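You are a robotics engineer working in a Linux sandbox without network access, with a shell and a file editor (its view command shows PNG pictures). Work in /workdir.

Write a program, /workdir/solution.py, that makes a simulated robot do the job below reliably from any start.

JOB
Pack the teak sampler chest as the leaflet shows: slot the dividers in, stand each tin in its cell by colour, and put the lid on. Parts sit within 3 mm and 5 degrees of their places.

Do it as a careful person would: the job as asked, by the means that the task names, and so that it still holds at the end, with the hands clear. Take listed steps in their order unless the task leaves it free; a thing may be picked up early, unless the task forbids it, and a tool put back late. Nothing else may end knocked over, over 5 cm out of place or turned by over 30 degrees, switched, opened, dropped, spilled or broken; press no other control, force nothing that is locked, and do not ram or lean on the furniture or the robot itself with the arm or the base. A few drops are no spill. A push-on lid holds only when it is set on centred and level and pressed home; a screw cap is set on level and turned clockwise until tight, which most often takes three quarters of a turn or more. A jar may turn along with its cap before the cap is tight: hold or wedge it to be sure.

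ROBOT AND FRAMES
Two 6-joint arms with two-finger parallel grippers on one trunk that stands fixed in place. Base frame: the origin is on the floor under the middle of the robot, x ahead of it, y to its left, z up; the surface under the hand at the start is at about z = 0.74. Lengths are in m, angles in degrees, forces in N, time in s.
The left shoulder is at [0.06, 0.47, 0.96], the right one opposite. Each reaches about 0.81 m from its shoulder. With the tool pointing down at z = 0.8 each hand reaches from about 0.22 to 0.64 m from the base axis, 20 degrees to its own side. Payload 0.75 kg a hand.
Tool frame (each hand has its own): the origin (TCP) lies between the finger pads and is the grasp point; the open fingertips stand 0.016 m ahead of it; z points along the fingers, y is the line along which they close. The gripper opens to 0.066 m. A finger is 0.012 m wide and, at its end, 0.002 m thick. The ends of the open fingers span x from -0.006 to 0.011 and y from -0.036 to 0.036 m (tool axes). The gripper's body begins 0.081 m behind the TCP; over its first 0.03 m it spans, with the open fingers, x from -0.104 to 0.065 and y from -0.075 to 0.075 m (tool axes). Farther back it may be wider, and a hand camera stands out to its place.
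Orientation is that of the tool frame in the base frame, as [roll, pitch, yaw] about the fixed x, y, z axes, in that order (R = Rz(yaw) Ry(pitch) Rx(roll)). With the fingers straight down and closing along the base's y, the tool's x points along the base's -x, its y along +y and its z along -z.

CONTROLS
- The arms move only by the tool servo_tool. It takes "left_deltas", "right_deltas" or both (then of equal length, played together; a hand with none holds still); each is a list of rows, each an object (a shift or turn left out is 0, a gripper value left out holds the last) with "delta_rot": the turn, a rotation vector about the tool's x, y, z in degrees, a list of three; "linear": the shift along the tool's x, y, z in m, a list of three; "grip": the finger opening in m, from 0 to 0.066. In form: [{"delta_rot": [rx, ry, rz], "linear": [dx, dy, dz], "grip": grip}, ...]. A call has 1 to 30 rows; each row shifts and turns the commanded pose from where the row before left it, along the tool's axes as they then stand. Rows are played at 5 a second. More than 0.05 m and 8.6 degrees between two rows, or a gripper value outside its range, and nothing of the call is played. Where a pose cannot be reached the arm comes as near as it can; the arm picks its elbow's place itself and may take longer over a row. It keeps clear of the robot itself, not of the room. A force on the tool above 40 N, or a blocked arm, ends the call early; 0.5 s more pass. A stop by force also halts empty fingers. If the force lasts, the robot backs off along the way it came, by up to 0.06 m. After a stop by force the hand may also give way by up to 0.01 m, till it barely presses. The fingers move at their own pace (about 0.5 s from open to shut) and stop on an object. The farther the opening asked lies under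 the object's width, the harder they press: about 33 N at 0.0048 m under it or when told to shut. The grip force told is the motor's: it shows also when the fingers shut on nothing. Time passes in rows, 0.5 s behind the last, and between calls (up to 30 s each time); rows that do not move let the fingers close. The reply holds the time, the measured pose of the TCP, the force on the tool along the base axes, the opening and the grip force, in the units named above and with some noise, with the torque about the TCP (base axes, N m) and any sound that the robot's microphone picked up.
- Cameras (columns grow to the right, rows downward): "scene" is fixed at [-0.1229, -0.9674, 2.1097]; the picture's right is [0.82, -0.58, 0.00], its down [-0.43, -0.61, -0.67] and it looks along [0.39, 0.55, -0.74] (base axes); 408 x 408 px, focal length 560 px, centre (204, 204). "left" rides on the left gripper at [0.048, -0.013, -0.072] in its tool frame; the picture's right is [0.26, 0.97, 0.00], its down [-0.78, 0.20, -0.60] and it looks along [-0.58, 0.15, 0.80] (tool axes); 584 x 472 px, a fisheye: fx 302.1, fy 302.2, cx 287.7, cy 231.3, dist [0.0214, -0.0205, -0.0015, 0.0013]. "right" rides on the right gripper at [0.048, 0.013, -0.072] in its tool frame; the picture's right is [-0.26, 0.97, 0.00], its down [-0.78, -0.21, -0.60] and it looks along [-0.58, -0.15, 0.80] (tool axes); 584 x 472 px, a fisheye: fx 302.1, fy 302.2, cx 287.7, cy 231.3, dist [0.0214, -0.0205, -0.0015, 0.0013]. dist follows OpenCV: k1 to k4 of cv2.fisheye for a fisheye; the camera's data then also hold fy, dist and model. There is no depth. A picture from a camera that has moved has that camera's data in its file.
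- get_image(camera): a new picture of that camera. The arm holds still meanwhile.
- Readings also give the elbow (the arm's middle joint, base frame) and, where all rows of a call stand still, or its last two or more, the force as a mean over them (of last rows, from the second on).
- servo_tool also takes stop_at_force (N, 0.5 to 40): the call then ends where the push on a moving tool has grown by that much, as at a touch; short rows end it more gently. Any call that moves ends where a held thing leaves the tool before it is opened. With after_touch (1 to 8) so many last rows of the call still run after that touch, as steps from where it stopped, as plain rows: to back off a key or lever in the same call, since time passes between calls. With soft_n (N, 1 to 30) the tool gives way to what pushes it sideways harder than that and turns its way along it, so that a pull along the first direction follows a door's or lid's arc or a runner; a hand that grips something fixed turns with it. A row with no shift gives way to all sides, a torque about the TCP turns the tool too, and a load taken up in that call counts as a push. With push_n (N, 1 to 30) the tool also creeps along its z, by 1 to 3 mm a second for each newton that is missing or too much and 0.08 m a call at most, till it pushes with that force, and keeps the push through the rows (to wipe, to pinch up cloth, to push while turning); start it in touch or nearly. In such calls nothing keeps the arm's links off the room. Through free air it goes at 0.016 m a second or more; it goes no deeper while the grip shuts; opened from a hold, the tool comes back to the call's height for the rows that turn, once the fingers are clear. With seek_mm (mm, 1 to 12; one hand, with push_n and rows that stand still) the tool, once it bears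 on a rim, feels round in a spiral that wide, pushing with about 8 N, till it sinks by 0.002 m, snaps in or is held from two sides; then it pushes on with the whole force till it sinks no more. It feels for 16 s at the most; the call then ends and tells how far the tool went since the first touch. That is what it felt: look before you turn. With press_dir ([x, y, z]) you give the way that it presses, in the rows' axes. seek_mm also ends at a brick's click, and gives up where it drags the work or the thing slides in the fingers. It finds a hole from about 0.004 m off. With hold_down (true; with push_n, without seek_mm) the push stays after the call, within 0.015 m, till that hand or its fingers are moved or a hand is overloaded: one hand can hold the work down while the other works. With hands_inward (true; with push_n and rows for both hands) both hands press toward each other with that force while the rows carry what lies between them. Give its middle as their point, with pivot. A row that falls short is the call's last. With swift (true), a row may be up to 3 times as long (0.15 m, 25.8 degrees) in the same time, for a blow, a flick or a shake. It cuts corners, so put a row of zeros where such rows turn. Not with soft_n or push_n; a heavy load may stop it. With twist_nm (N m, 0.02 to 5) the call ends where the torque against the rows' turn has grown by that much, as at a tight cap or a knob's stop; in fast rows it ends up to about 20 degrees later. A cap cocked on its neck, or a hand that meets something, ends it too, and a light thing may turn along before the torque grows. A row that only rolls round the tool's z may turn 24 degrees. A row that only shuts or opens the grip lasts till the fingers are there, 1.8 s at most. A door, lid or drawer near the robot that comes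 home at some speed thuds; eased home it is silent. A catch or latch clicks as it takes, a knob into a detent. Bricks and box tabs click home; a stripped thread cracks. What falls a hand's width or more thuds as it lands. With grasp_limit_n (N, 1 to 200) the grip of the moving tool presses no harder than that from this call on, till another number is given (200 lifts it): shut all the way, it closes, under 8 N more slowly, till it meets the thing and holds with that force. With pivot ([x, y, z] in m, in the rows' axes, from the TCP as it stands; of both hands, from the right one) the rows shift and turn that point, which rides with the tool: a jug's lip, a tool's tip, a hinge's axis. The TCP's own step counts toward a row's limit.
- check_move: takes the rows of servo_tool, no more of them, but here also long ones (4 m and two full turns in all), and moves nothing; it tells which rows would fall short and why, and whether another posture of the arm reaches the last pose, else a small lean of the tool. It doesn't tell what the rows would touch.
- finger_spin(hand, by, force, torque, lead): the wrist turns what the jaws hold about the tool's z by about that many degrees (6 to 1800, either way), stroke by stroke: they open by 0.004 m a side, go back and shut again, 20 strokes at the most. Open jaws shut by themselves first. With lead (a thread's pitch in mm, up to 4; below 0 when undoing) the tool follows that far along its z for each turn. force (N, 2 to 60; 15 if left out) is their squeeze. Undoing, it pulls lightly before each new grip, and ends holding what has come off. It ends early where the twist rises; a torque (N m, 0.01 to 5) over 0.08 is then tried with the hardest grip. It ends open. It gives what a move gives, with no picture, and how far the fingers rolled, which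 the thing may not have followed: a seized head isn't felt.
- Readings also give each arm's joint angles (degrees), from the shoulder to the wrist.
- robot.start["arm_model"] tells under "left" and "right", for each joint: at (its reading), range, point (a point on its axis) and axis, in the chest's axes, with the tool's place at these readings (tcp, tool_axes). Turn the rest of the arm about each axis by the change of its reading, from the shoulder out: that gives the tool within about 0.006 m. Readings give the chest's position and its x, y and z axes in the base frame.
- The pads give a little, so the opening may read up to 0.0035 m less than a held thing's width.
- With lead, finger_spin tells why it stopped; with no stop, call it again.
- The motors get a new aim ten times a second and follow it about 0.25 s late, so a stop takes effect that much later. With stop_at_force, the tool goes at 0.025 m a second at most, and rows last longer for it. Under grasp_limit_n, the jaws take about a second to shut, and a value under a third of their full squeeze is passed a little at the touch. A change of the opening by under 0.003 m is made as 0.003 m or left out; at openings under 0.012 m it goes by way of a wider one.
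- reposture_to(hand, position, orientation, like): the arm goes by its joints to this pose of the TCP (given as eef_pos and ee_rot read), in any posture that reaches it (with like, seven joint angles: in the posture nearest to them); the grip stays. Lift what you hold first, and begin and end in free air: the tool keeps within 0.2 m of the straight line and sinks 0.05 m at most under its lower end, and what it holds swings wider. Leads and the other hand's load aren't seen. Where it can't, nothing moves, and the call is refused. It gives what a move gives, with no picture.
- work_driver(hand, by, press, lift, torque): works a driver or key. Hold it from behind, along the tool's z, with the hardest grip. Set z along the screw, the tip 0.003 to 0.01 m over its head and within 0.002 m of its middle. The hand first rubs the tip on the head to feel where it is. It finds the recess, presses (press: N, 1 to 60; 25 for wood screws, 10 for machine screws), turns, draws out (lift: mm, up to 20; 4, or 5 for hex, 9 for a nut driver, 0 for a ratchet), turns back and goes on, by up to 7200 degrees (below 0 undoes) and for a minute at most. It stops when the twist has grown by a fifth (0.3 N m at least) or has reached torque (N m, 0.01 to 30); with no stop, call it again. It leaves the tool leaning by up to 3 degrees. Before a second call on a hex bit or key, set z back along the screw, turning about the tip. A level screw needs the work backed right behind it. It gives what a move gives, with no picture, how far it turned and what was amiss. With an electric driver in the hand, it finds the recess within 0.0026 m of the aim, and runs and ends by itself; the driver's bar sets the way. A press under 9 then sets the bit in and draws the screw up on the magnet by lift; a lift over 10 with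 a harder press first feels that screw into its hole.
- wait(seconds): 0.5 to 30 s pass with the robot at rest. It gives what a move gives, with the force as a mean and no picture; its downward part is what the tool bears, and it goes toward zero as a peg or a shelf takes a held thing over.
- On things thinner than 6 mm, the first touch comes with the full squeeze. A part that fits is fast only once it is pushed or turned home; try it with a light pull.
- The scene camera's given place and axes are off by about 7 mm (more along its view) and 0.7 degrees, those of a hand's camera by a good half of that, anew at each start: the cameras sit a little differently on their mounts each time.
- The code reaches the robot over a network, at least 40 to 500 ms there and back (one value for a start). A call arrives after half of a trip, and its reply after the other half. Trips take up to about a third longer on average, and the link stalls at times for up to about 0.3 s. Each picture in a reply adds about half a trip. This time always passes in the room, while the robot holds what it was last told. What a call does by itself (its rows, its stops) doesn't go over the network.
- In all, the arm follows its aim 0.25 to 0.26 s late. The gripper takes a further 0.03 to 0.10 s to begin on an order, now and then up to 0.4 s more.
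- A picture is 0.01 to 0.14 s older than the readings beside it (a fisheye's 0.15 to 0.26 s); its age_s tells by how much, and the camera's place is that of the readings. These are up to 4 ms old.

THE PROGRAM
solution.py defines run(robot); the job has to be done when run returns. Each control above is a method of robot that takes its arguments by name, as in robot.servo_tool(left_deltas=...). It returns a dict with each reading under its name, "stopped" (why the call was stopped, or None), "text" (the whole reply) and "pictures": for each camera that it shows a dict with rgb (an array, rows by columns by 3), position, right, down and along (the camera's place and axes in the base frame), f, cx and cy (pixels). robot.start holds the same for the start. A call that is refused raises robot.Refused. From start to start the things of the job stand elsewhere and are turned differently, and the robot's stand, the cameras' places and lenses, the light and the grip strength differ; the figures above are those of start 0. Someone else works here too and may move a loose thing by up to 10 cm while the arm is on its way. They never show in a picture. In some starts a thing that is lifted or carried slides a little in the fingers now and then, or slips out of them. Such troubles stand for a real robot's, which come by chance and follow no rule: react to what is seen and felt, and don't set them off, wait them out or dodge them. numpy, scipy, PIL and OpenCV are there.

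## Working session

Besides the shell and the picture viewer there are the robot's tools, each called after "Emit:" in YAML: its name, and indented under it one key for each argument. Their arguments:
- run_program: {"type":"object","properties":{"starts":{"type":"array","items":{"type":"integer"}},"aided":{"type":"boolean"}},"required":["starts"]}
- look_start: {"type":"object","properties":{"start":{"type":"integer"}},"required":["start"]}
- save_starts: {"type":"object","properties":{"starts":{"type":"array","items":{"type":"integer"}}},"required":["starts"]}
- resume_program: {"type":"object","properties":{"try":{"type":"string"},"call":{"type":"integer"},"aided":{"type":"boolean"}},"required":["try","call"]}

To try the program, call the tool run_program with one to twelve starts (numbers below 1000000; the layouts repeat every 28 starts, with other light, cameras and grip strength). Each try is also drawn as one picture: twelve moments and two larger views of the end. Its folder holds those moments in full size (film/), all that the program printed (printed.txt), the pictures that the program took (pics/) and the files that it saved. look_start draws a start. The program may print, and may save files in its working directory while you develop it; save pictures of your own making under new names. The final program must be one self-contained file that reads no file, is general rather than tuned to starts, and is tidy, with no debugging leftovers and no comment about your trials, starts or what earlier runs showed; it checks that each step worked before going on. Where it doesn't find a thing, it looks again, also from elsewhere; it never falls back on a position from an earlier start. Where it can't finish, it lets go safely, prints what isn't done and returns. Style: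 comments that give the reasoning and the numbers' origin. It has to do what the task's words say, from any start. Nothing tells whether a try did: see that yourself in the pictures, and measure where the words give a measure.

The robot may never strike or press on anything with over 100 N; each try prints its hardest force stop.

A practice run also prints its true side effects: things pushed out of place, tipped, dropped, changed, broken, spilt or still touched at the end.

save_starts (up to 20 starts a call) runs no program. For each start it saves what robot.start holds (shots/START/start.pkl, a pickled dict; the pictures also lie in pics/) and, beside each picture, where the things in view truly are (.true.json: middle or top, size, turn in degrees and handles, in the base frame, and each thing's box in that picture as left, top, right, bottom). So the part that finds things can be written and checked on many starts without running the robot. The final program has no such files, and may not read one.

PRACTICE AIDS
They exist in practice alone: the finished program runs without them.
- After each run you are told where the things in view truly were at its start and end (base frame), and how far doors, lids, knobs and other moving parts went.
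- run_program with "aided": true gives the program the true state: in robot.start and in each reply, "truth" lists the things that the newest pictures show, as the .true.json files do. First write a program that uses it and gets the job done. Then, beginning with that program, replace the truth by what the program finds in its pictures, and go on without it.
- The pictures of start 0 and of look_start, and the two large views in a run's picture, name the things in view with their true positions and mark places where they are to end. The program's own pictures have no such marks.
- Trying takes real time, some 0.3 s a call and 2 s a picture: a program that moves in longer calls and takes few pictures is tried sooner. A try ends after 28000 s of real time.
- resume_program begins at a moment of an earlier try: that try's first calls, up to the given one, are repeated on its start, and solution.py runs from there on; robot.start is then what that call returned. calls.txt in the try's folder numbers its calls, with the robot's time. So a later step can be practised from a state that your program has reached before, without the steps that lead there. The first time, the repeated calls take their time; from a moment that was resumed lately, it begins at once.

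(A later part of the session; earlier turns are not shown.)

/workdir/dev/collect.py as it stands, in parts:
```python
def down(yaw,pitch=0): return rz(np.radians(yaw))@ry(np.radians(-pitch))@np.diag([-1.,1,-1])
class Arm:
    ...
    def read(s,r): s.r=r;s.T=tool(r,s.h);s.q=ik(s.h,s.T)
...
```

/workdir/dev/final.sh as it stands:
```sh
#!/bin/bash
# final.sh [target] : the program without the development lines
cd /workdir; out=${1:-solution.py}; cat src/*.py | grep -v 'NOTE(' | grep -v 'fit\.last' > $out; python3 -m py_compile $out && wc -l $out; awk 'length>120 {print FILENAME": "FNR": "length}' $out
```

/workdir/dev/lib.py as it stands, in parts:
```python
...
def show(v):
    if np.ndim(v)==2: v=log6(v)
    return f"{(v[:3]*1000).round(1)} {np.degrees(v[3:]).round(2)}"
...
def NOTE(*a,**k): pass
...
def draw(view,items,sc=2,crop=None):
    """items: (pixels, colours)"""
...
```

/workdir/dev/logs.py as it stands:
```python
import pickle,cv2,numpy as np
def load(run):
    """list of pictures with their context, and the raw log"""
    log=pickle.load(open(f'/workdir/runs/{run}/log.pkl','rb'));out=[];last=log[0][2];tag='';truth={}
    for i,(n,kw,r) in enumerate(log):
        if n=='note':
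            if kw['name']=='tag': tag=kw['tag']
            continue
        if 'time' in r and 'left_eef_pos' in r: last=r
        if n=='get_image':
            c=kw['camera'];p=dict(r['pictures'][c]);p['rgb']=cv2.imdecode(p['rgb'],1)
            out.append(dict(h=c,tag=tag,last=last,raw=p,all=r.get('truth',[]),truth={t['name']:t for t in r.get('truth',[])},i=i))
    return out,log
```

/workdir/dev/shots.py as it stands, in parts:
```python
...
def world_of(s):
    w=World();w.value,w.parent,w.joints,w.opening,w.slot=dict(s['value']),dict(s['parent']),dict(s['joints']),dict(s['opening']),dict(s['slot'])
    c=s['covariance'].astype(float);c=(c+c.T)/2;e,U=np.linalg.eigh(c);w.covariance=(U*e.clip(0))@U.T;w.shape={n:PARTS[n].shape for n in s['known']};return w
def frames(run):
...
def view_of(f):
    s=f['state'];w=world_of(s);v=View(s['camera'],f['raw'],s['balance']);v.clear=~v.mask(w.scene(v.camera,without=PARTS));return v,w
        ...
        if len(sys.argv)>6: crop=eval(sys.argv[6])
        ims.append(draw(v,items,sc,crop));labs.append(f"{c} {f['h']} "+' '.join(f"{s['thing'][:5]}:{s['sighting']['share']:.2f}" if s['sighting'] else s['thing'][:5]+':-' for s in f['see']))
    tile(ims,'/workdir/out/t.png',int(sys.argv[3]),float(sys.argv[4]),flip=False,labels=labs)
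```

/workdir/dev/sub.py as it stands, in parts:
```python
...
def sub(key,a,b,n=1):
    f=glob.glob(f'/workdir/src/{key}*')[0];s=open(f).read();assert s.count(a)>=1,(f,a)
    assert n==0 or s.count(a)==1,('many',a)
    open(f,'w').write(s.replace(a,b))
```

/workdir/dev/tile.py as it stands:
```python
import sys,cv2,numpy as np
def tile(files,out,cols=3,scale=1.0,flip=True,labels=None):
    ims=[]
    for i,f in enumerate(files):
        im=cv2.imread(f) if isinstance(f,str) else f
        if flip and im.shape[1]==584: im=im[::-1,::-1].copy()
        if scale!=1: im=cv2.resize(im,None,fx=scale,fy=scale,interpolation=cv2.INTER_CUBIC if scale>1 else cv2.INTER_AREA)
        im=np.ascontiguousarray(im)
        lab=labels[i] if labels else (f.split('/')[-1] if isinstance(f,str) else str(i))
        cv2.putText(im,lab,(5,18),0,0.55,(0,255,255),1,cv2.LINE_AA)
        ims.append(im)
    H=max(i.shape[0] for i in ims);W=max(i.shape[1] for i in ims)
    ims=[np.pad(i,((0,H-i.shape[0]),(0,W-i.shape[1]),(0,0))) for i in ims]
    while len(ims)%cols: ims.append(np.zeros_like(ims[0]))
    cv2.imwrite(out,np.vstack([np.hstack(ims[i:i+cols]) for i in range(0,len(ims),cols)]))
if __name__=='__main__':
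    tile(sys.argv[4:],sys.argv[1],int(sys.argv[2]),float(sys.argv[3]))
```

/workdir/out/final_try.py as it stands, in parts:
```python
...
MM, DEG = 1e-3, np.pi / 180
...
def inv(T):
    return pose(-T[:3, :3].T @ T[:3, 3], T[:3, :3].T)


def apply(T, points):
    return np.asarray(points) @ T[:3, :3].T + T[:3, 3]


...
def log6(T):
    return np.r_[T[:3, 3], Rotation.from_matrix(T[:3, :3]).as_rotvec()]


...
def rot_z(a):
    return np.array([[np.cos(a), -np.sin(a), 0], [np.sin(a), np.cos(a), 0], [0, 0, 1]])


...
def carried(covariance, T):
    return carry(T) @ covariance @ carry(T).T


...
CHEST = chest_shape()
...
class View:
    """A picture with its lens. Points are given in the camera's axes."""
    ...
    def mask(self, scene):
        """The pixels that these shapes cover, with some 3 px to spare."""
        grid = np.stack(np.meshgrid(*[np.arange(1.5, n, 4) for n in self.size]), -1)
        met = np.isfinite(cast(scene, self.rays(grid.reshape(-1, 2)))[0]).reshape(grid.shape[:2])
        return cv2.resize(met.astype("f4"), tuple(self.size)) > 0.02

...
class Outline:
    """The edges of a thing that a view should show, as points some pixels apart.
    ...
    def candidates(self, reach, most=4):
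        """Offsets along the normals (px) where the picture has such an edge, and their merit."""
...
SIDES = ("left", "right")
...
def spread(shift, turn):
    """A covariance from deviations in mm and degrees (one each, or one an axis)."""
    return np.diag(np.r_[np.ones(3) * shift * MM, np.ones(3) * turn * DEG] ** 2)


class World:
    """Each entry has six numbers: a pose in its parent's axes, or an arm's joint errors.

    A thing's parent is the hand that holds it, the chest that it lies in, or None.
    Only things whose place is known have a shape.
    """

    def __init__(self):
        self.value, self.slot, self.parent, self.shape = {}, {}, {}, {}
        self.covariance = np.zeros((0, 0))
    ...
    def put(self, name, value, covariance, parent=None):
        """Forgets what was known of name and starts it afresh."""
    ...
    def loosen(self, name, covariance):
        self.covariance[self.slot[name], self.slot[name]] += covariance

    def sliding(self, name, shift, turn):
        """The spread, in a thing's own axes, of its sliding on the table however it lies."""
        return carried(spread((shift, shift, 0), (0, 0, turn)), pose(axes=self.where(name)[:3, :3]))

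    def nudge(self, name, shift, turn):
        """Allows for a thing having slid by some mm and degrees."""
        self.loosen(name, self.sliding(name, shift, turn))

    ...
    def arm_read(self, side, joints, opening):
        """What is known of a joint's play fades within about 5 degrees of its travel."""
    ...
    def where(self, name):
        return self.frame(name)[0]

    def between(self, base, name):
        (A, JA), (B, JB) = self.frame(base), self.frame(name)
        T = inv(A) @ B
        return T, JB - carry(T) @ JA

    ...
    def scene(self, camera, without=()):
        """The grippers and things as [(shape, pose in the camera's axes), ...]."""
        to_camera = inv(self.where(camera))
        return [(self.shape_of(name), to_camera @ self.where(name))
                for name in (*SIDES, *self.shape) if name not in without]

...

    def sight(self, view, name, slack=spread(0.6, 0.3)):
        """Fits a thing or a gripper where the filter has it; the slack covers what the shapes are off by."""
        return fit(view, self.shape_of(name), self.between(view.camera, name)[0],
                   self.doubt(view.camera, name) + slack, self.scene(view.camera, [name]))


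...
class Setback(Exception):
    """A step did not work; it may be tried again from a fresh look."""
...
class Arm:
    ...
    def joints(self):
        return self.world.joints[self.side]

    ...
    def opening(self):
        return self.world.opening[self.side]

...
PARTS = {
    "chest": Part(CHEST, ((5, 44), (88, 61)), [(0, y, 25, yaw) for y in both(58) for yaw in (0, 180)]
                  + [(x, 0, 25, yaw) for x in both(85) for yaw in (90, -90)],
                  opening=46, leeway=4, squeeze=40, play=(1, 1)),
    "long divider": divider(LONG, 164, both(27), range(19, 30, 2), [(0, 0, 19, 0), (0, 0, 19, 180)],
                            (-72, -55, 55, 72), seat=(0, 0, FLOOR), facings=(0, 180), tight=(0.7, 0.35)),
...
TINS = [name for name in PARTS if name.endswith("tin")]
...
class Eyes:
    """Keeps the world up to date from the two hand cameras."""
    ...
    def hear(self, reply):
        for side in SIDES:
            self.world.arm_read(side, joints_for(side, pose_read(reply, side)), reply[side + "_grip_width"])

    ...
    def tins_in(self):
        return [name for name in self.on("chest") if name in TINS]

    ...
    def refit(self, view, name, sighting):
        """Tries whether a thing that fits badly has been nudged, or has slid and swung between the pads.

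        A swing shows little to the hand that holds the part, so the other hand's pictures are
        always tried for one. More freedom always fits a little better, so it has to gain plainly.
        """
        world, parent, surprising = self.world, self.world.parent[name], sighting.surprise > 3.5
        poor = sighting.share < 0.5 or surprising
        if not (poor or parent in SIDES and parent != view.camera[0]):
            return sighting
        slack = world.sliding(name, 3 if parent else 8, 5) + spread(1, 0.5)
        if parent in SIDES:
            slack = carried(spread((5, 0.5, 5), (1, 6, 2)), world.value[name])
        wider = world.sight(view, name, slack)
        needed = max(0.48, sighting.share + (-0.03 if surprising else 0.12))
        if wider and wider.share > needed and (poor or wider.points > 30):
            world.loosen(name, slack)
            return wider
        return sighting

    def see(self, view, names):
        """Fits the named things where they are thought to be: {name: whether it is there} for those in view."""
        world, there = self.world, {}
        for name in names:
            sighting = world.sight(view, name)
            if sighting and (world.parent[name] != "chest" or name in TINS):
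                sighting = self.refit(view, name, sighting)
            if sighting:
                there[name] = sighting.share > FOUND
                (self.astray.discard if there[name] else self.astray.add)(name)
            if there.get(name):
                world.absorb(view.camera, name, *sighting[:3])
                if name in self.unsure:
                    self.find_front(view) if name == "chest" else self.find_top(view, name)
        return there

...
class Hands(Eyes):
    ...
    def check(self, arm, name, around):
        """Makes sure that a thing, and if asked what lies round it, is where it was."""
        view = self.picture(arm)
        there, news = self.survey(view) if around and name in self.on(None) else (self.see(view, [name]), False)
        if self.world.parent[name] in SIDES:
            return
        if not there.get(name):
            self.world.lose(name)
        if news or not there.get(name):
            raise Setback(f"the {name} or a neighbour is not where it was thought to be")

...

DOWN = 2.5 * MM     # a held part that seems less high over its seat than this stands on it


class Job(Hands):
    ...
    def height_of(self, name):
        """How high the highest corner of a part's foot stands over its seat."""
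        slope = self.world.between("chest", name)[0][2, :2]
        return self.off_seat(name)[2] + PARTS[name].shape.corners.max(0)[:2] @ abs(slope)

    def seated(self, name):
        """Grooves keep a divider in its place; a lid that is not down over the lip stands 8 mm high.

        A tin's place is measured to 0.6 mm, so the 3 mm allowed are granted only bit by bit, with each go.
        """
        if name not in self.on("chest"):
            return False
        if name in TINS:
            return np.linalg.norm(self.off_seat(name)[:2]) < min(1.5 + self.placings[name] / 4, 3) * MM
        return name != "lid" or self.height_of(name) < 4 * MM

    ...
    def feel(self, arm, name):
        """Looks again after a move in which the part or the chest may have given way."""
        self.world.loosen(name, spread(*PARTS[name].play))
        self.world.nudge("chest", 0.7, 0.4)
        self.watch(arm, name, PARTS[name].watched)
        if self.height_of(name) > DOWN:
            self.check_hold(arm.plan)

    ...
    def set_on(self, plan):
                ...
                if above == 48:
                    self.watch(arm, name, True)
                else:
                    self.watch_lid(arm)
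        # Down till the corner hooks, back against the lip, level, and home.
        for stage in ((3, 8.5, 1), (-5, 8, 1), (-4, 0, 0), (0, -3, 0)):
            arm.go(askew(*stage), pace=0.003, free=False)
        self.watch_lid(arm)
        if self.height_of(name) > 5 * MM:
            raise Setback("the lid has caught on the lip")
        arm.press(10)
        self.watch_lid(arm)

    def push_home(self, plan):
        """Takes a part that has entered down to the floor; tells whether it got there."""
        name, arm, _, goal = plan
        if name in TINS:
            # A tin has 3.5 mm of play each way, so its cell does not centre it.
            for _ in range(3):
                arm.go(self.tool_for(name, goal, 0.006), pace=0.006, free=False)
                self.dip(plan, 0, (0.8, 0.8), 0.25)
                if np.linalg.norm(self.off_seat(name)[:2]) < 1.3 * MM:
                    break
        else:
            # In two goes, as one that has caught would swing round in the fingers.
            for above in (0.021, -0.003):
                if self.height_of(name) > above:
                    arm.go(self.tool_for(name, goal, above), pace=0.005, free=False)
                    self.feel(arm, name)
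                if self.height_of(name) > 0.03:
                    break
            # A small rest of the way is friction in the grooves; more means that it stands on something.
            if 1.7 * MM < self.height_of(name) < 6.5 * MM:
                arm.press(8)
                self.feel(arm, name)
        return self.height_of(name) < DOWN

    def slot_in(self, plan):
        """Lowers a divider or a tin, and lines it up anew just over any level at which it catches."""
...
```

View /workdir/out/t.png

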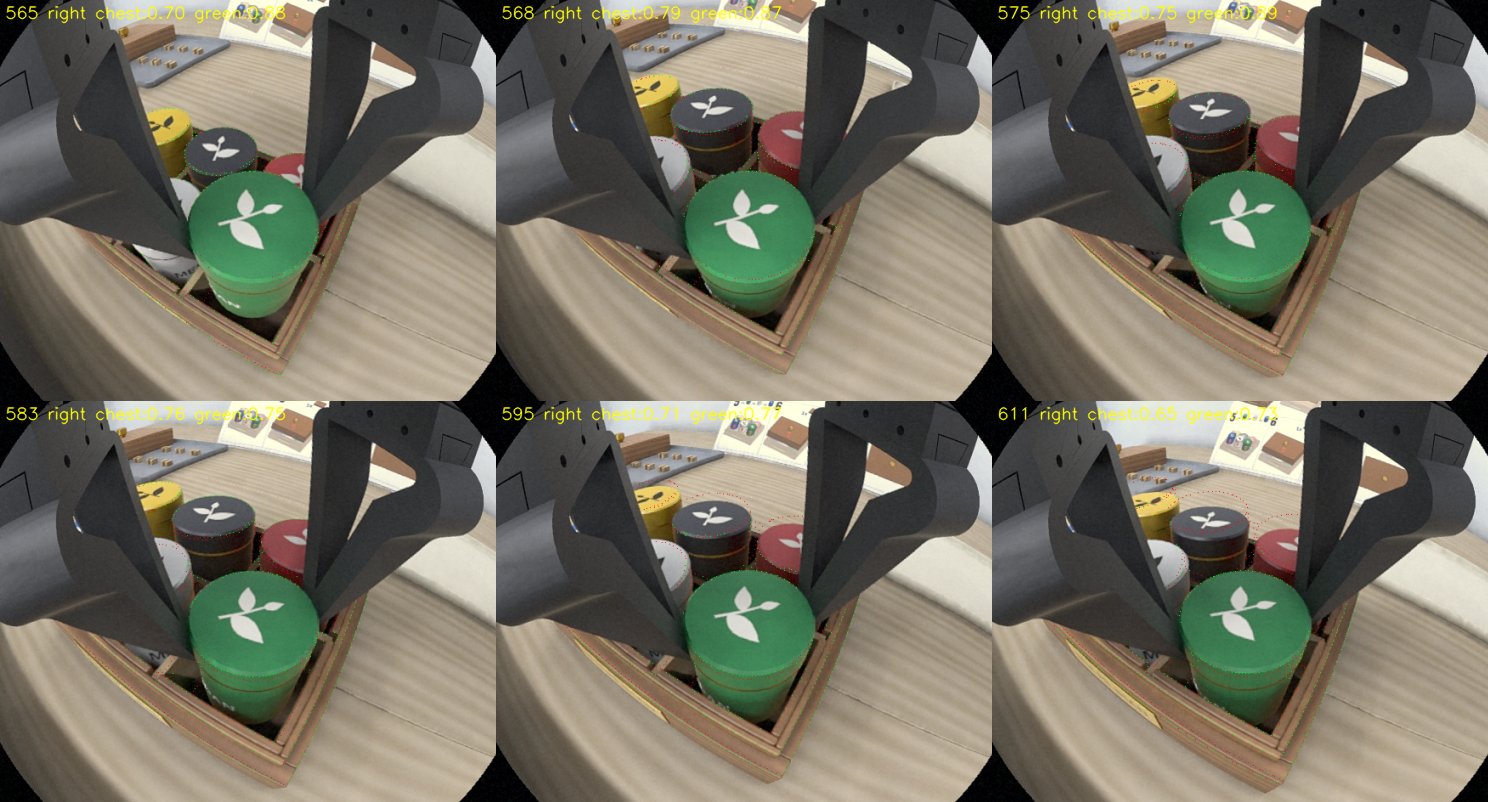

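```bash
cd /workdir/dev; cat > replay_tins.py <<'EOF'
# replay_tins.py VARIANT GLOB... : reruns the filter over each tin's placing from the recorded pictures
from shots import *
import lib
TR={'yellow tin':'ginger tin','black tin':'smoked tin','red tin':'rosella tin','blue tin':'oolong tin','white tin':'jasmine tin','green tin':'pandan tin'}
variant=sys.argv[1]
class E(Eyes):
    def __init__(s,w): s.world=w;s.unsure=set();s.astray=set()
if 'L' in variant:
    def refit(self,view,name,sighting):
        if name!='chest': return Eyes.refit(self,view,name,sighting)
        w=self.world;sur=sighting.surprise>3.5
        if not(sighting.share<.5 or sur): return sighting
        slack=w.sliding(name,8,5);wider=w.sight(view,name,slack+spread(.6,.3))
        if wider and wider.share>max(.48,sighting.share+(-.03 if sur else .12)): w.loosen(name,slack);return wider
        return sighting
    E.refit=refit
out=[]
for g in sys.argv[2:]:
  for d in sorted(glob.glob(f'/workdir/runs/{g}')):
    log=pickle.load(open(d+'/log.pkl','rb'));e=None;prev=None;c=0;rows=[];name=None
    for i,(n,kw,r) in enumerate(log):
        if n=='note':
            if kw['name']=='state': prev=kw
            if kw['name']=='phase':
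                t=kw['text']
                if t.startswith('carry') and t.endswith('tin') and e is None:
                    name=t[6:];e=E(world_of(prev));e.world.loosen(name,2*spread(*PARTS[name].play));e.world.nudge('chest',2,1);side=e.world.parent[name];rows=[];bal=prev['balance']
                elif e and (t.startswith('SETBACK') or t.startswith('DROP')): e=None
            continue
        if e is None: continue
        if n!='get_image':
            if n=='servo_tool' and any(row.get('grip',0)>.05 for row in kw.get(side+'_deltas',[])):
                if rows: out.append((d[-11:],name,np.array(rows)))
                e=None;continue
            e.hear(r);continue
        if kw['camera']!=side: continue
        nxt=[]
        for m in log[i+1:]:
            if m[0]!='note': break
            nxt.append(m[1].get('text',''))
        w=e.world
        if any('dipped' in t for t in nxt): w.loosen(name,spread(*PARTS[name].play));w.nudge('chest',.7,.4)
        p=dict(r['pictures'][side]);p['rgb']=cv2.imdecode(p['rgb'],1);v=View((side,'camera'),p,bal);v.clear=~v.mask(w.scene(v.camera,without=PARTS))
        e.see(v,['chest',*(e.tins_in() if 'T' in variant else []),name])
        tr={t['name']:t for t in r['truth']}
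        if 'teak chest' in tr and TR[name] in tr:
            ch,t=tr['teak chest'],tr[TR[name]];rel=rot_z(-ch['yaw']*DEG)@(np.array(t['centre'])-ch['centre']+(0,0,.024))
            T=w.between('chest',name)[0];est=T[:3,3]+.029*T[:3,2]
            if rel[2]<.09: rows.append([*((est-rel)*1000),np.degrees(np.arccos(min(T[2,2],1)))-t['tilt'],np.degrees(np.arccos(min(w.where('chest')[2,2],1)))])
pickle.dump(out,open(f'/tmp/replay_{variant}.pkl','wb'))
for name in TINS:
    A=np.array([o[2][-1] for o in out if o[1]==name]);print(variant,f'{name:11}',len(A),'mean',A.mean(0),'sd',A.std(0),'worst',abs(A).max(0))
EOF
(time python3 replay_tins.py 0 '025*' > /tmp/r0.txt) 2>&1 | grep real & (python3 replay_tins.py L '025*' > /tmp/rL.txt); wait; cat /tmp/r0.txt /tmp/rL.txt
```

```text
real	1m9.950s
0 yellow tin  12 mean [0.17 0.38 0.61 0.09 0.09] sd [0.53 0.49 0.51 0.58 0.05] worst [1.3  1.33 1.99 0.94 0.19]
0 black tin   12 mean [ 0.11  0.1   0.34 -0.17  0.12] sd [0.7  0.51 0.35 0.57 0.07] worst [1.15 1.08 1.05 0.88 0.3 ]
0 red tin     12 mean [ 0.38  0.09  0.76 -0.29  0.13] sd [0.57 0.64 0.39 0.56 0.07] worst [1.17 1.32 1.2  0.92 0.28]
0 blue tin    12 mean [0.13 0.09 0.54 0.08 0.14] sd [0.34 0.46 0.18 0.34 0.06] worst [0.66 0.93 0.79 0.83 0.23]
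0 white tin   12 mean [ 0.16  0.02  0.9  -0.01  0.32] sd [0.4  0.93 0.44 0.66 0.55] worst [0.79 2.21 2.1  1.67 2.14]
0 green tin   12 mean [-0.12 -0.18  0.64 -0.19  0.82] sd [0.41 0.63 0.52 1.1  1.91] worst [0.9  1.22 1.88 3.05 7.01]
L yellow tin  12 mean [0.17 0.38 0.62 0.09 0.08] sd [0.53 0.49 0.51 0.58 0.04] worst [1.3  1.33 1.99 0.94 0.17]
L black tin   12 mean [ 0.11  0.1   0.34 -0.17  0.12] sd [0.7  0.51 0.35 0.57 0.07] worst [1.15 1.08 1.05 0.88 0.3 ]
L red tin     12 mean [ 0.38  0.09  0.76 -0.29  0.13] sd [0.57 0.64 0.39 0.56 0.07] worst [1.17 1.32 1.2  0.92 0.28]
L blue tin    12 mean [0.13 0.09 0.54 0.08 0.14] sd [0.34 0.46 0.18 0.34 0.06] worst [0.66 0.93 0.79 0.83 0.23]
L white tin   12 mean [0.06 0.19 0.98 0.1  0.16] sd [0.38 0.65 0.55 0.85 0.06] worst [0.63 1.46 2.15 2.11 0.28]
L green tin   12 mean [-0.13 -0.04  0.79  0.27  0.15] sd [0.4  0.75 0.49 1.   0.06] worst [0.9  1.33 1.88 2.91 0.24]
```

```bash
cd /workdir/dev; (time python3 replay_tins.py LT '025*' > /tmp/rLT.txt) 2>&1 | grep real & (python3 replay_tins.py T '025*' > /tmp/rT.txt); wait; cat /tmp/rT.txt /tmp/rLT.txt; python3 - <<'EOF'
import pickle,numpy as np
np.set_printoptions(suppress=True,linewidth=220,precision=1)
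for v in ('0','L','T','LT'):
    O=pickle.load(open(f'/tmp/replay_{v}.pkl','rb'))
    for o in O:
        if o[:2]==('025_start71','green tin'): print(v,'tilt err',o[2][:,3],'\n   dz',o[2][:,2])
    A=np.vstack([o[2] for o in O if o[1] in('blue tin','white tin','green tin','red tin') and o[0]!='025_start80']);print(v,len(A),'rms',np.sqrt((A**2).mean(0)).round(2).tolist())
EOF
```

```text
real	1m43.662s
T yellow tin  12 mean [0.17 0.38 0.61 0.09 0.09] sd [0.53 0.49 0.51 0.58 0.05] worst [1.3  1.33 1.99 0.94 0.19]
T black tin   12 mean [ 0.08  0.06  0.36 -0.14  0.12] sd [0.69 0.52 0.35 0.55 0.07] worst [1.09 1.07 1.02 0.83 0.29]
T red tin     12 mean [ 0.33  0.07  0.8  -0.3   0.13] sd [0.58 0.65 0.4  0.56 0.07] worst [1.12 1.34 1.36 0.89 0.3 ]
T blue tin    12 mean [0.14 0.07 0.73 0.22 0.28] sd [0.36 0.44 0.43 0.62 0.5 ] worst [0.73 0.96 2.06 1.87 1.93]
T white tin   12 mean [0.1  0.17 0.98 0.11 0.52] sd [0.37 0.69 0.7  0.83 0.83] worst [0.76 1.46 2.26 2.01 2.5 ]
T green tin   12 mean [-0.18 -0.22  1.15 -0.3   0.77] sd [0.47 0.72 1.17 0.83 2.05] worst [1.04 1.44 4.73 2.7  7.58]
LT yellow tin  12 mean [0.17 0.38 0.62 0.09 0.08] sd [0.53 0.49 0.51 0.58 0.04] worst [1.3  1.33 1.99 0.94 0.17]
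LT black tin   12 mean [ 0.08  0.06  0.36 -0.14  0.12] sd [0.69 0.52 0.35 0.55 0.07] worst [1.09 1.07 1.02 0.83 0.29]
LT red tin     12 mean [ 0.33  0.07  0.8  -0.3   0.13] sd [0.58 0.65 0.4  0.56 0.07] worst [1.12 1.34 1.36 0.89 0.3 ]
LT blue tin    12 mean [0.14 0.14 0.6  0.08 0.14] sd [0.36 0.45 0.17 0.37 0.05] worst [0.73 0.96 0.85 0.91 0.23]
LT white tin   12 mean [0.12 0.17 0.96 0.11 0.16] sd [0.4  0.69 0.67 0.83 0.06] worst [0.74 1.46 2.12 1.95 0.28]
LT green tin   12 mean [-0.15  0.    0.79  0.14  0.16] sd [0.42 0.75 0.48 0.85 0.07] worst [0.85 1.44 2.18 2.6  0.33]
0 tilt err [-0.5 -0.7  0.9 -1.3 -1.1 -1.8 -2.6 -2.5 -2.6  0.4 -0.5 -0.4 -0.4  1.   1.  -2.6 -1.9 -3.3 -3.8 -3.7 -3.6 -3. ] 
   dz [ 0.7  0.3  2.3  2.9  2.6  5.1  4.7  4.4  4.3  3.1  3.6  2.8  3.9  3.6  1.5 -0.1  0.   1.6  0.5  0.9 -0.5 -0. ]
0 268 rms [0.49, 0.77, 1.14, 0.87, 1.37]
L tilt err [-0.5 -0.7  0.4 -1.6 -1.3 -1.8  0.3  0.6  0.6  3.4  2.8  2.7  2.6  3.5  3.4  3.3  2.8  3.   3.4  3.   3.6  2.9] 
   dz [ 0.7  0.3  2.1  1.8  1.4  1.6  1.   0.6  0.5 -0.1  0.4 -0.4  0.5  0.2 -0.4 -0.4 -0.2 -0.1 -0.4  0.1 -0.3  0.1]
L 268 rms [0.49, 0.75, 0.87, 0.95, 0.16]
T tilt err [-0.5 -0.7  0.6 -1.6 -1.5 -2.  -2.8 -2.7 -2.8  0.2 -0.5 -0.4 -0.5  0.9  1.  -1.2 -1.6 -2.6 -3.  -2.9 -2.4 -2.7] 
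   dz [0.5 0.1 1.8 2.4 1.8 3.7 3.5 3.5 3.6 2.6 3.2 2.5 3.8 3.7 3.8 3.8 4.2 4.6 4.4 5.  4.7 4.7]
T 268 rms [0.5, 0.75, 1.34, 0.82, 1.41]
LT tilt err [-0.5 -0.7  0.3 -1.7 -1.6 -2.3 -2.7 -2.6 -2.8  0.3 -0.3 -0.3 -0.4  1.   0.6  2.7  2.3  2.7  3.   2.7  3.2  2.6] 
   dz [ 0.5  0.1  1.7  2.3  1.8  3.4  3.4  3.4  3.5  2.5  3.   2.4  3.6  3.6  1.5  0.3  0.4  0.2 -0.1  0.5  0.1  0.4]
LT 268 rms [0.49, 0.75, 1.07, 0.83, 0.17]
```

```bash
cd /workdir/dev; cat > z11.py <<'EOF'
# z11.py RUN call : the chest's outline as predicted and as fitted
from shots import *
F=frames(sys.argv[1]);f=F[int(sys.argv[2])];v,w=view_of(f);ims=[]
s=[s for s in f['see'] if s['thing']=='chest'][0]
for T in (s['before'],s['sighting']['pose']):
    sc=[(w.shape[n],T@w.value[n]) for n in w.shape if w.parent[n]=='chest']+w.scene(v.camera,[n for n in w.shape if w.parent[n]=='chest' or n=='chest']);items=[]
    for k,(sh,P) in enumerate([(CHEST,T)]+sc):
        if sh.stuff[0]==ROBOT: continue
        rest=[e for j,e in enumerate([(CHEST,T)]+sc) if j!=k]
        o=Outline(v,sh,P,rest,5)
        if len(o.points)>3:
            off,mer=o.candidates(2,3);sup=(mer*np.exp(-.5*(off/.8)**2)).max(1);items.append((o.pixels,np.where(sup[:,None]>.2,[[0,255,0]],[[0,0,255]])))
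    ims.append(draw(v,items,2,((290,190),780,760)))
print(show(inv(s['before'])@s['sighting']['pose']),s['sighting']['surprise'])
tile(ims,'/workdir/out/t.png',2,1,flip=False)
EOF
python3 z11.py 025_start71 568
```

```text
[ 0.8  1.6 -1.3] [ 1.79 -0.48  0.08] 3.676336032704634
```

View /workdir/out/t.png

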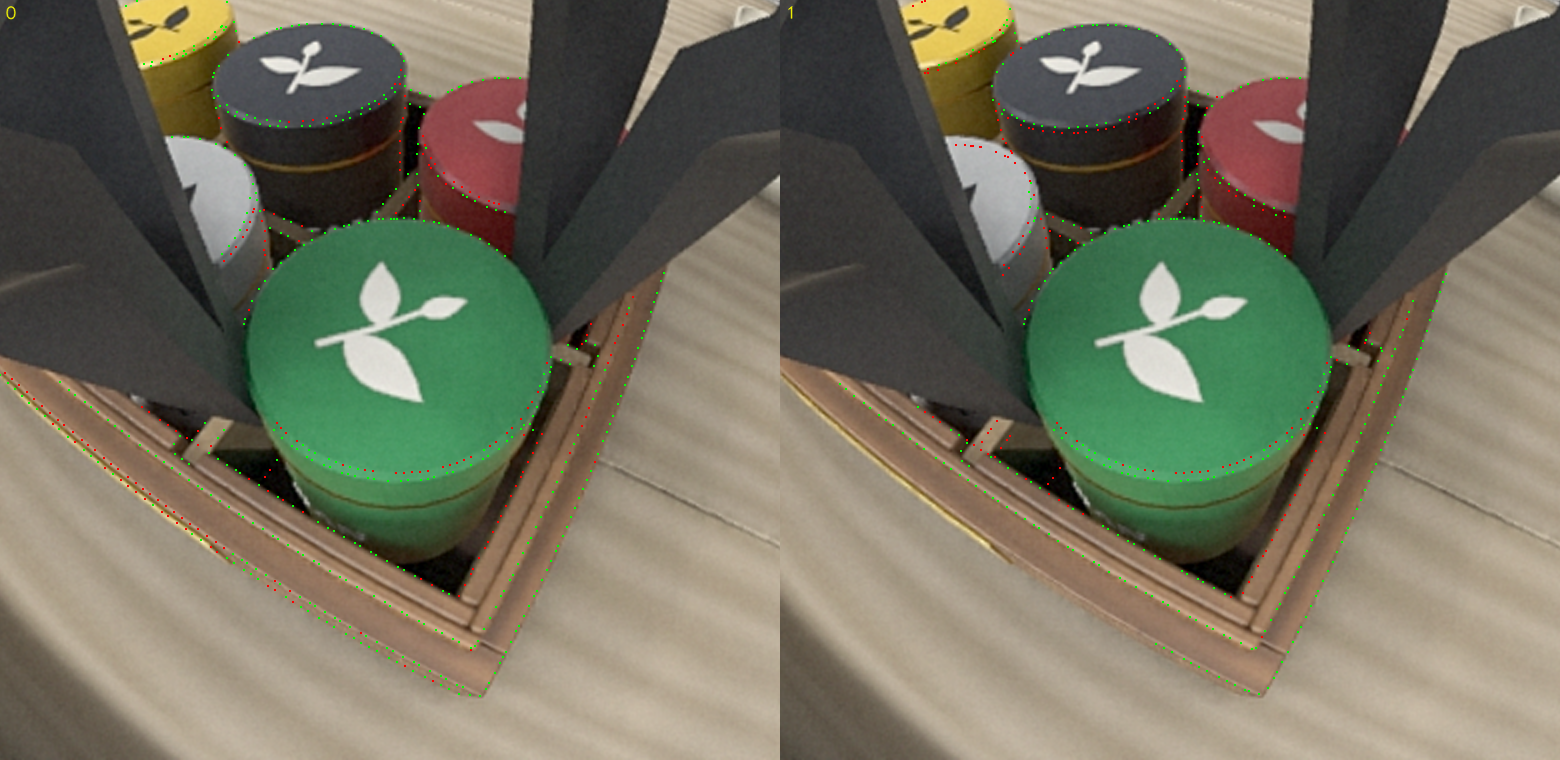

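```bash
cd /workdir/dev; cat > lidh.py <<'EOF'
# lidh.py GLOB... : the lid's reckoned height at each check against the true one
import sys,glob,pickle,numpy as np
for g in sys.argv[1:]:
  for d in sorted(glob.glob(f'/workdir/runs/{g}')):
    out=[];tr=None;st=None
    for n,kw,r in pickle.load(open(d+'/log.pkl','rb')):
        if n=='get_image': tr=next(((round(t['centre'][2]*1000-811),t['tilt']) for t in r.get('truth',[]) if t['name']=='teak lid'),tr)
        if n!='note': continue
        if kw['name']=='state': st=kw
        t=kw.get('text','')
        if kw['name']=='phase' and st and 'lid' in st['where'] and st['parent']['lid'] and (t.startswith('  down') or t.startswith('  pressed') or t.startswith('  final') and 'lid[' in t):
            T=np.linalg.inv(st['where']['chest'])@st['where']['lid'];h=(T[2,3]-.04+np.array([.091,.064])@abs(T[2,:2]))*1000
            out.append(f"{t.split()[0][0]}{h:.1f}"+('' if tr==(0,0) else f'!{tr}'))
    print(d[-11:],*out,end=' | ')
EOF
python3 lidh.py '020*' '021*' '022*' '023*' '024*' '025*'
```

```text
020_start47 d0.4 p0.5 f0.8 | 020_start48 d2.1 p2.1 f2.9 | 020_start51 | 020_start52 d0.4 p0.3 f2.4 | 020_start53 d0.9 p0.7 f0.9 | 020_start54 d0.6 p0.6 f0.9 | 021_start41 d0.7 p0.9 f0.9 | 021_start47 d0.1 p-0.2 f0.1 | 021_start51 d0.5 p0.7 f0.9 | 021_start53 d0.4 p0.2 f0.3 | 021_start54 d0.4 p0.4 f0.5 | 021_start55 d0.5 p0.5 f0.7 | 022_start56 d0.4 p0.3 f0.6 | 022_start57 d1.6!(1, 0) p2.1!(1, 0) f0.4 | 022_start58 d35.9!(28, 4) d0.6!(1, 0) p0.6!(1, 0) f0.7 | 022_start59 d0.5 p0.6 f0.6 | 022_start60 d0.2 p0.1 f0.6 | 022_start61 d1.5 p1.5 f0.9 | 022_start62 d0.5 p0.7 f0.6 | 022_start63 d0.1 p0.2 f0.6 | 023_start58 d0.3 p0.4 f0.5 | 023_start60 d0.5 p0.6 f0.5 | 023_start61 d1.0 p1.6 f0.8 | 023_start64 d3.7 p1.3 f3.0 | 023_start65 d3.5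 p1.6 f2.4 | 023_start66 d0.5 p0.5 f0.8 | 024_start67 d-0.0 p0.4 f0.3 | 024_start68 | 024_start69 | 024_start70 d1.0 p0.4 f0.6 | 025_start71 d0.2 p2.9!(2, 0) f3.0 | 025_start72 d0.9 p0.8 f1.0 | 025_start73 d0.7 p2.3!(2, 0) f0.7 | 025_start74 d0.7 p0.7 f1.1 | 025_start75 d0.8 p0.6 f1.0 | 025_start76 d0.8 p1.0 f0.6 | 025_start77 d1.1 p3.1!(1, 1) f1.3 | 025_start78 d0.5 p2.1!(1, 0) f0.9 | 025_start79 d0.7 p0.6 f1.1 | 025_start80 d1.0 p1.7 f4.1 d5.0 d1.7 p1.3 f3.6 | 025_start81 d0.6 p0.6 f0.7 | 025_start82 d0.2 p0.6 f3.3 | 
```

```bash
cd /workdir/dev; cat > z12.py <<'EOF'
from shots import *
for run,c,name in [('025_start80',306,'white tin'),('022_start60',345,'green tin'),('023_start60',428,'green tin'),('023_start66',259,'red tin'),('023_start66',281,'blue tin'),('025_start76',274,'blue tin'),('025_start71',568,'chest'),('025_start77',183,'chest'),('022_start58',165,'chest'),('022_start58',198,'chest'),('022_start58',276,'chest'),('022_start59',110,'chest')]:
    f=frames(run)[c];v,w=view_of(f);p=world_of(f['prev'])
    for s in SIDES: p.arm_read(s,w.joints[s],w.opening[s])
    s=[s for s in f['see'] if s['thing']==name][0]
    if name!='chest':
        p.put(name,inv(p.value[v.camera])@np.eye(4) if False else p.value[v.camera]@s['before'],8*spread(.4,.2),v.camera[0])
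    else: p.nudge('chest',.7,.4)
    n=p.sight(v,name);sh=PARTS[name].shape
    print(run,c,name,f'narrow {n.share:.2f} surprise {n.surprise:.1f}',show(inv(s['before'])@n.pose),'| wider',f"{s['sighting']['share']:.2f}",show(inv(s['before'])@s['sighting']['pose']),'apart',(abs(apply(n.pose,sh.corners)-apply(s['sighting']['pose'],sh.corners)).max()*1000).round(1))
EOF
python3 z12.py
```

```text
025_start80 306 white tin narrow 0.55 surprise 4.0 [-1.  -0.1  2.4] [-0.48 -2.12 -0.02] | wider 0.59 [11.8  1.7 -0.3] [  1.6  -14.04   0.35] apart 13.9
022_start60 345 green tin narrow 0.85 surprise 3.3 [-0.8  0.1 -4.1] [0.15 0.46 0.  ] | wider 0.86 [-0.8  0.3 -4.1] [ 0.32  0.52 -0.34] apart 0.3
023_start60 428 green tin narrow 0.81 surprise 2.4 [-0.9 -0.1 -2.7] [ 0.07  0.6  -0.11] | wider 0.82 [-1.2 -0.1 -2.5] [0.04 0.87 0.07] apart 0.4
023_start66 259 red tin narrow 0.72 surprise 3.0 [-0.9 -0.1 -3.3] [-0.11  0.83 -0.04] | wider 0.67 [-1.4 -0.3 -3.1] [-0.3   1.27  0.29] apart 0.7
023_start66 281 blue tin narrow 0.96 surprise 3.8 [-0.3 -0.  -4.9] [-0.    0.08 -0.07] | wider 0.96 [-0.   0.1 -5. ] [ 0.13 -0.14 -0.39] apart 0.4
025_start76 274 blue tin narrow 0.97 surprise 4.9 [-0.6 -0.2 -6.2] [-0.22  0.65  0.06] | wider 0.97 [-0.7 -0.3 -6.2] [-0.33  0.73  0.09] apart 0.1
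025_start71 568 chest narrow 0.78 surprise 5.3 [ 0.7  1.5 -1.2] [ 1.71 -0.35  0.12] | wider 0.79 [ 0.8  1.6 -1.3] [ 1.79 -0.48  0.08] apart 0.4
025_start77 183 chest narrow 0.82 surprise 4.3 [ 0.3 -1.  -1.4] [-1.39 -0.24  0.2 ] | wider 0.81 [ 0.3 -1.1 -1.5] [-1.52 -0.27  0.21] apart 0.3
022_start58 165 chest narrow 0.77 surprise 3.2 [-2.9 -1.3  0.1] [ 0.12  0.01 -0.04] | wider 0.78 [-2.9 -1.3  0.2] [ 0.12 -0.   -0.04] apart 0.0
022_start58 198 chest narrow 0.70 surprise 3.0 [-2.5 -1.   0. ] [ 0.22 -0.26 -0.11] | wider 0.70 [-2.5 -1.   0. ] [ 0.23 -0.3  -0.11] apart 0.1
022_start58 276 chest narrow 0.77 surprise 3.5 [-6.8 -1.1  4.4] [0.03 0.14 0.02] | wider 0.76 [-7.  -1.3  4.2] [0.04 0.11 0.03] apart 0.3
022_start59 110 chest narrow 0.63 surprise 7.0 [-0.8 -0.3 -7. ] [-0.11  0.44  0.03] | wider 0.63 [-0.8 -0.3 -7. ] [-0.11  0.44  0.04] apart 0.0
```

```bash
cd /workdir/dev; python3 - <<'EOF'
from sub import sub
sub('40','''class World:
''','''MISFIT = spread(0.6, 0.3)   # by how much a fit may stray because a shape is not quite the thing


class World:
''')
sub('40','''    def sight(self, view, name, slack=spread(0.6, 0.3)):
        """Fits a thing or a gripper where the filter has it; the slack covers what the shapes are off by."""''','''    def sight(self, view, name, slack=MISFIT):
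        """Fits a thing or a gripper where the filter has it."""''')
s=open('/workdir/src/70_eyes.py').read()
a=s.index('        A swing shows little');b=s.index('    def see(self')
s=s[:a]+'''        A swing shows little to the hand that holds the part, so the other hand's pictures are
        always tried for one. More freedom always fits a little better, so the wider fit counts
        only if it gains plainly, or bears out a narrow one that lay surprisingly far off.
        """
        world, parent, surprising = self.world, self.world.parent[name], sighting.surprise > 3.5
        poor = sighting.share < 0.5 or surprising
        if not (poor or parent in SIDES and parent != view.camera[0]):
            return sighting
        slack = world.sliding(name, 3 if parent else 8, 5)
        if parent in SIDES:
            slack = carried(spread((5, 0.5, 5), (1, 6, 2)), world.value[name])
        elif name != "chest":
            # A part may ride up on a rim or a block. The chest stays level, whatever a view of one corner suggests.
            slack = slack + spread(1, 0.5)
        wider = world.sight(view, name, slack + MISFIT)
        if not (wider and wider.share > 0.48 and (poor or wider.points > 30)):
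            return sighting
        corners = PARTS[name].shape.corners
        agrees = abs(apply(wider.pose, corners) - apply(sighting.pose, corners)).max() < 2 * MM
        if wider.share > sighting.share + 0.12 or surprising and agrees:
            NOTE("phase", text=f"    wider {name} {sighting.share:.2f} {wider.share:.2f} {(log6(inv(world.between(view.camera, name)[0]) @ wider.pose) / np.repeat([MM, DEG], 3)).round(1)}")
            world.loosen(name, slack)
            return wider
        return sighting

'''+s[b:]
open('/workdir/src/70_eyes.py','w').write(s)
sub('80','''DOWN = 2.5 * MM     # a held part that seems less high over its seat than this stands on it
''','''# Heights are reckoned up to some mm too great. A divider may stick anywhere in its grooves, but
# nothing lower than the lip (8 mm) can hold up the lid, and nothing at all a tin in its cell.
SLOTTED, DOWN = 2.5 * MM, 6 * MM
''')
sub('80','''        """Grooves keep a divider in its place; a lid that is not down over the lip stands 8 mm high.
''','''        """Grooves keep a divider in its place, and the lip does so for a lid that is down.
''')
sub('80','return name != "lid" or self.height_of(name) < 4 * MM','return name != "lid" or self.height_of(name) < DOWN')
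sub('80','''        if self.height_of(name) > DOWN:
            self.check_hold''','''        if self.height_of(name) > SLOTTED:
            self.check_hold''')
sub('80','''        if self.height_of(name) > 5 * MM:
            raise Setback("the lid has''','''        if self.height_of(name) > DOWN:
            raise Setback("the lid has''')
sub('80','''        return self.height_of(name) < DOWN

    def slot_in''','''        return self.height_of(name) < (DOWN if name in TINS else SLOTTED)

    def slot_in''')
EOF
grep -n "DOWN\|SLOTTED" ../src/*; ./final.sh out/final_try.py; python3 lint.py | head -3; ./build.sh; python3 replay_tins.py 0 '025_start71' '025_start80' '025_start77' | tail -3; for r in 75 76 78 79 82; do python3 story.py "025_start$r" | grep "SETBACK\|pick \|final" | cut -c1-90 | tr '\n' ';' | sed 's/ is not where it was thought to be//g; s/ or a neighbour//g; s/ lean [0-9]* //g; s/  */ /g'; echo; done
```

```text
../src/80_job.py:9:SLOTTED, DOWN = 2.5 * MM, 6 * MM
../src/80_job.py:81:        return name != "lid" or self.height_of(name) < DOWN
../src/80_job.py:130:        if self.height_of(name) > SLOTTED:
../src/80_job.py:187:        if self.height_of(name) > DOWN:
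../src/80_job.py:217:        return self.height_of(name) < (DOWN if name in TINS else SLOTTED)
1901 out/final_try.py
unused def run
26 cv2.setNumThreads(1)    # the room's clock runs by processor time, and threads would add to it
504     # The first stage tries many guesses within three deviations; two more refine the best one.
1967 solution.py
0 blue tin    3 mean [-0.03  0.48  0.6  -0.11  0.21] sd [0.25 0.37 0.09 0.51 0.02] worst [0.34 0.9  0.68 0.83 0.23]
0 white tin   3 mean [-0.27  0.54  1.16  0.42  0.23] sd [0.15 0.58 0.7  1.32 0.03] worst [0.39 1.21 2.15 2.11 0.28]
0 green tin   3 mean [-0.53  0.32  0.4   1.1   0.22] sd [0.3  0.75 0.22 1.29 0.03] worst [0.9  1.33 0.59 2.91 0.24]
8 pick chest right;27 final [] ;31 pick long divider left;66 final [] lon[-0.1 -0.3 -0.1];66 pick first short divider left;71 SETBACK the first short divider;71 pick first short divider left;107 final [] fir[0.5 0. 0. ];107 pick second short divider left;150 final [] sec[-0.2 0. -0.1];154 pick yellow tin right;157 SETBACK the yellow tin;157 pick yellow tin right;186 final [] yel[ 0.8 -0.3 0. ];186 pick black tin right;190 SETBACK the black tin;190 pick black tin right;225 final [] bla[ 0.3 -1.1 -0. ];225 pick red tin right;252 final [] red[ 0.1 -0.2 0.1];252 pick blue tin right;283 final [] blu[0.1 0. 0.2];283 pick white tin right;314 final [] whi[ 0.7 -0.1 0.5];314 pick green tin right;341 final [] gre[1. 0.1 0.2];341 pick lid left;378 final [] lid[-0.3 -0.7 0.5];
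8 pick chest left;10 SETBACK the chest;10 pick chest left;28 final [] ;33 pick long divider left;35 SETBACK the long divider;35 pick long divider left;85 final [] lon[-0.3 -0.3 0.2];85 pick first short divider left;122 final [] fir[-0.5 -0. 0.2];122 pick second short divider left;165 final [] sec[-0.7 -0. 0.1];169 pick yellow tin right;172 SETBACK the yellow tin;172 pick yellow tin right;200 final [] yel[-0.1 -0.7 0.3];200 pick black tin right;229 final [] bla[-0.6 1.1 0.4];229 pick red tin right;264 final [] red[ 0.6 -1.2 0.2];264 pick blue tin right;299 final [] blu[-0.2 -0.4 0.1];299 pick white tin right;337 final [] whi[ 1.3 -1.5 0.5];337 pick white tin right;357 final [] whi[-0.5 0.3 0.2];357 pick green tin right;384 final [] gre[-0.5 -0. 0.1];384 pick lid left;420 final [] lid[0.5 0.3 0.5];
8 pick chest left;26 final [] ;37 pick long divider left;76 final [] lon[0.2 0.1 0.1];76 pick first short divider left;117 final [] fir[0.6 0. 0.1];117 pick second short divider left;154 final [] sec[0.5 0. 0.2];158 pick yellow tin right;161 SETBACK the yellow tin;161 pick yellow tin right;191 final [] yel[ 0.4 -0.7 0.2];191 pick black tin right;220 final [] bla[-1.8 0.5 0. ];220 pick black tin left;241 final [] bla[-0.8 -1.4 0.3];241 pick red tin right;270 final [] red[-1.3 0.8 0.1];270 pick blue tin right;299 final [] blu[-0.1 0.7 0.3];299 pick white tin right;303 SETBACK the white tin;308 pick white tin right;339 final [] whi[-0.6 1.5 0.6];339 pick green tin right;368 final [] gre[ 0.8 -0.2 0.1] whi[-0.4 1.4 0.9];375 pick lid left;412 final [] whi[-0.4 1.4 0.9] lid[-0.1 -0.8 0.5];
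8 pick chest left;26 final [] ;31 pick long divider left;76 final [] lon[-0.2 0. -0. ];76 pick first short divider left;113 final [] fir[0. 0. 0.];113 pick second short divider left;164 final [] sec[0.2 0. 0.1];168 pick yellow tin right;206 final [] yel[-0.2 -0.8 0.2];206 pick black tin right;208 SETBACK the black tin;208 pick black tin right;246 final [] bla[-0.3 -0.5 0.1];246 pick red tin right;273 final [] red[-2. 0.9 0.3];273 pick red tin right;291 final [] red[-0.9 0. 0.2];291 pick blue tin right;322 final [] blu[ 0.8 -0.7 0.2];322 pick white tin right;366 final [] whi[-0.5 0.2 0.5];366 pick green tin right;398 final [] gre[-2.4 1.2 0.2];398 pick green tin left;417 final [] gre[2.3 1.3 0.2];417 pick green tin right;440 final [] gre[-1.1 0.3 0.1];447 pick lid left;488 final [] lid[-0.3 -0.4 0.8];
8 pick chest left;26 final [] ;31 pick long divider left;69 final [] lon[ 0.1 -0.2 0.1];69 pick first short divider left;74 SETBACK the first short divider;74 pick first short divider left;129 final [] fir[0.5 0. 0.1];129 pick second short divider left;170 final [] sec[-0.2 0. -0. ];174 pick yellow tin right;205 final [] yel[ 0.2 -0. 0.1];205 pick black tin right;207 SETBACK the black tin;207 pick black tin right;238 final [] bla[ 0.9 -0.2 0.2];238 pick red tin right;277 final [] red[-0.9 2.1 0.1];277 pick red tin right;297 final [] red[ 0.6 -0.2 -0.1];297 pick blue tin right;328 final [] blu[ 1.7 -0.2 0.2];328 pick white tin right;375 final [] blu[ 1.9 -0.3 0.3] whi[-1.4 0.8 0.3];375 pick blue tin left;396 final [] blu[-0.7 0.4 0.4] whi[-1.9 1. 0.6];396 pick white tin left;421 final [] lon[-0. -0.4 1.6] whi[-0.4 -1. 0.6];421 pick green tin right;451 final [] lon[-0. -0.4 1.7] gre[-1.1 0.1 0.1];451 pick lid left;488 final [] lon[-0. -0.4 1.7] lid[3.4 0.5 2.2];
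```

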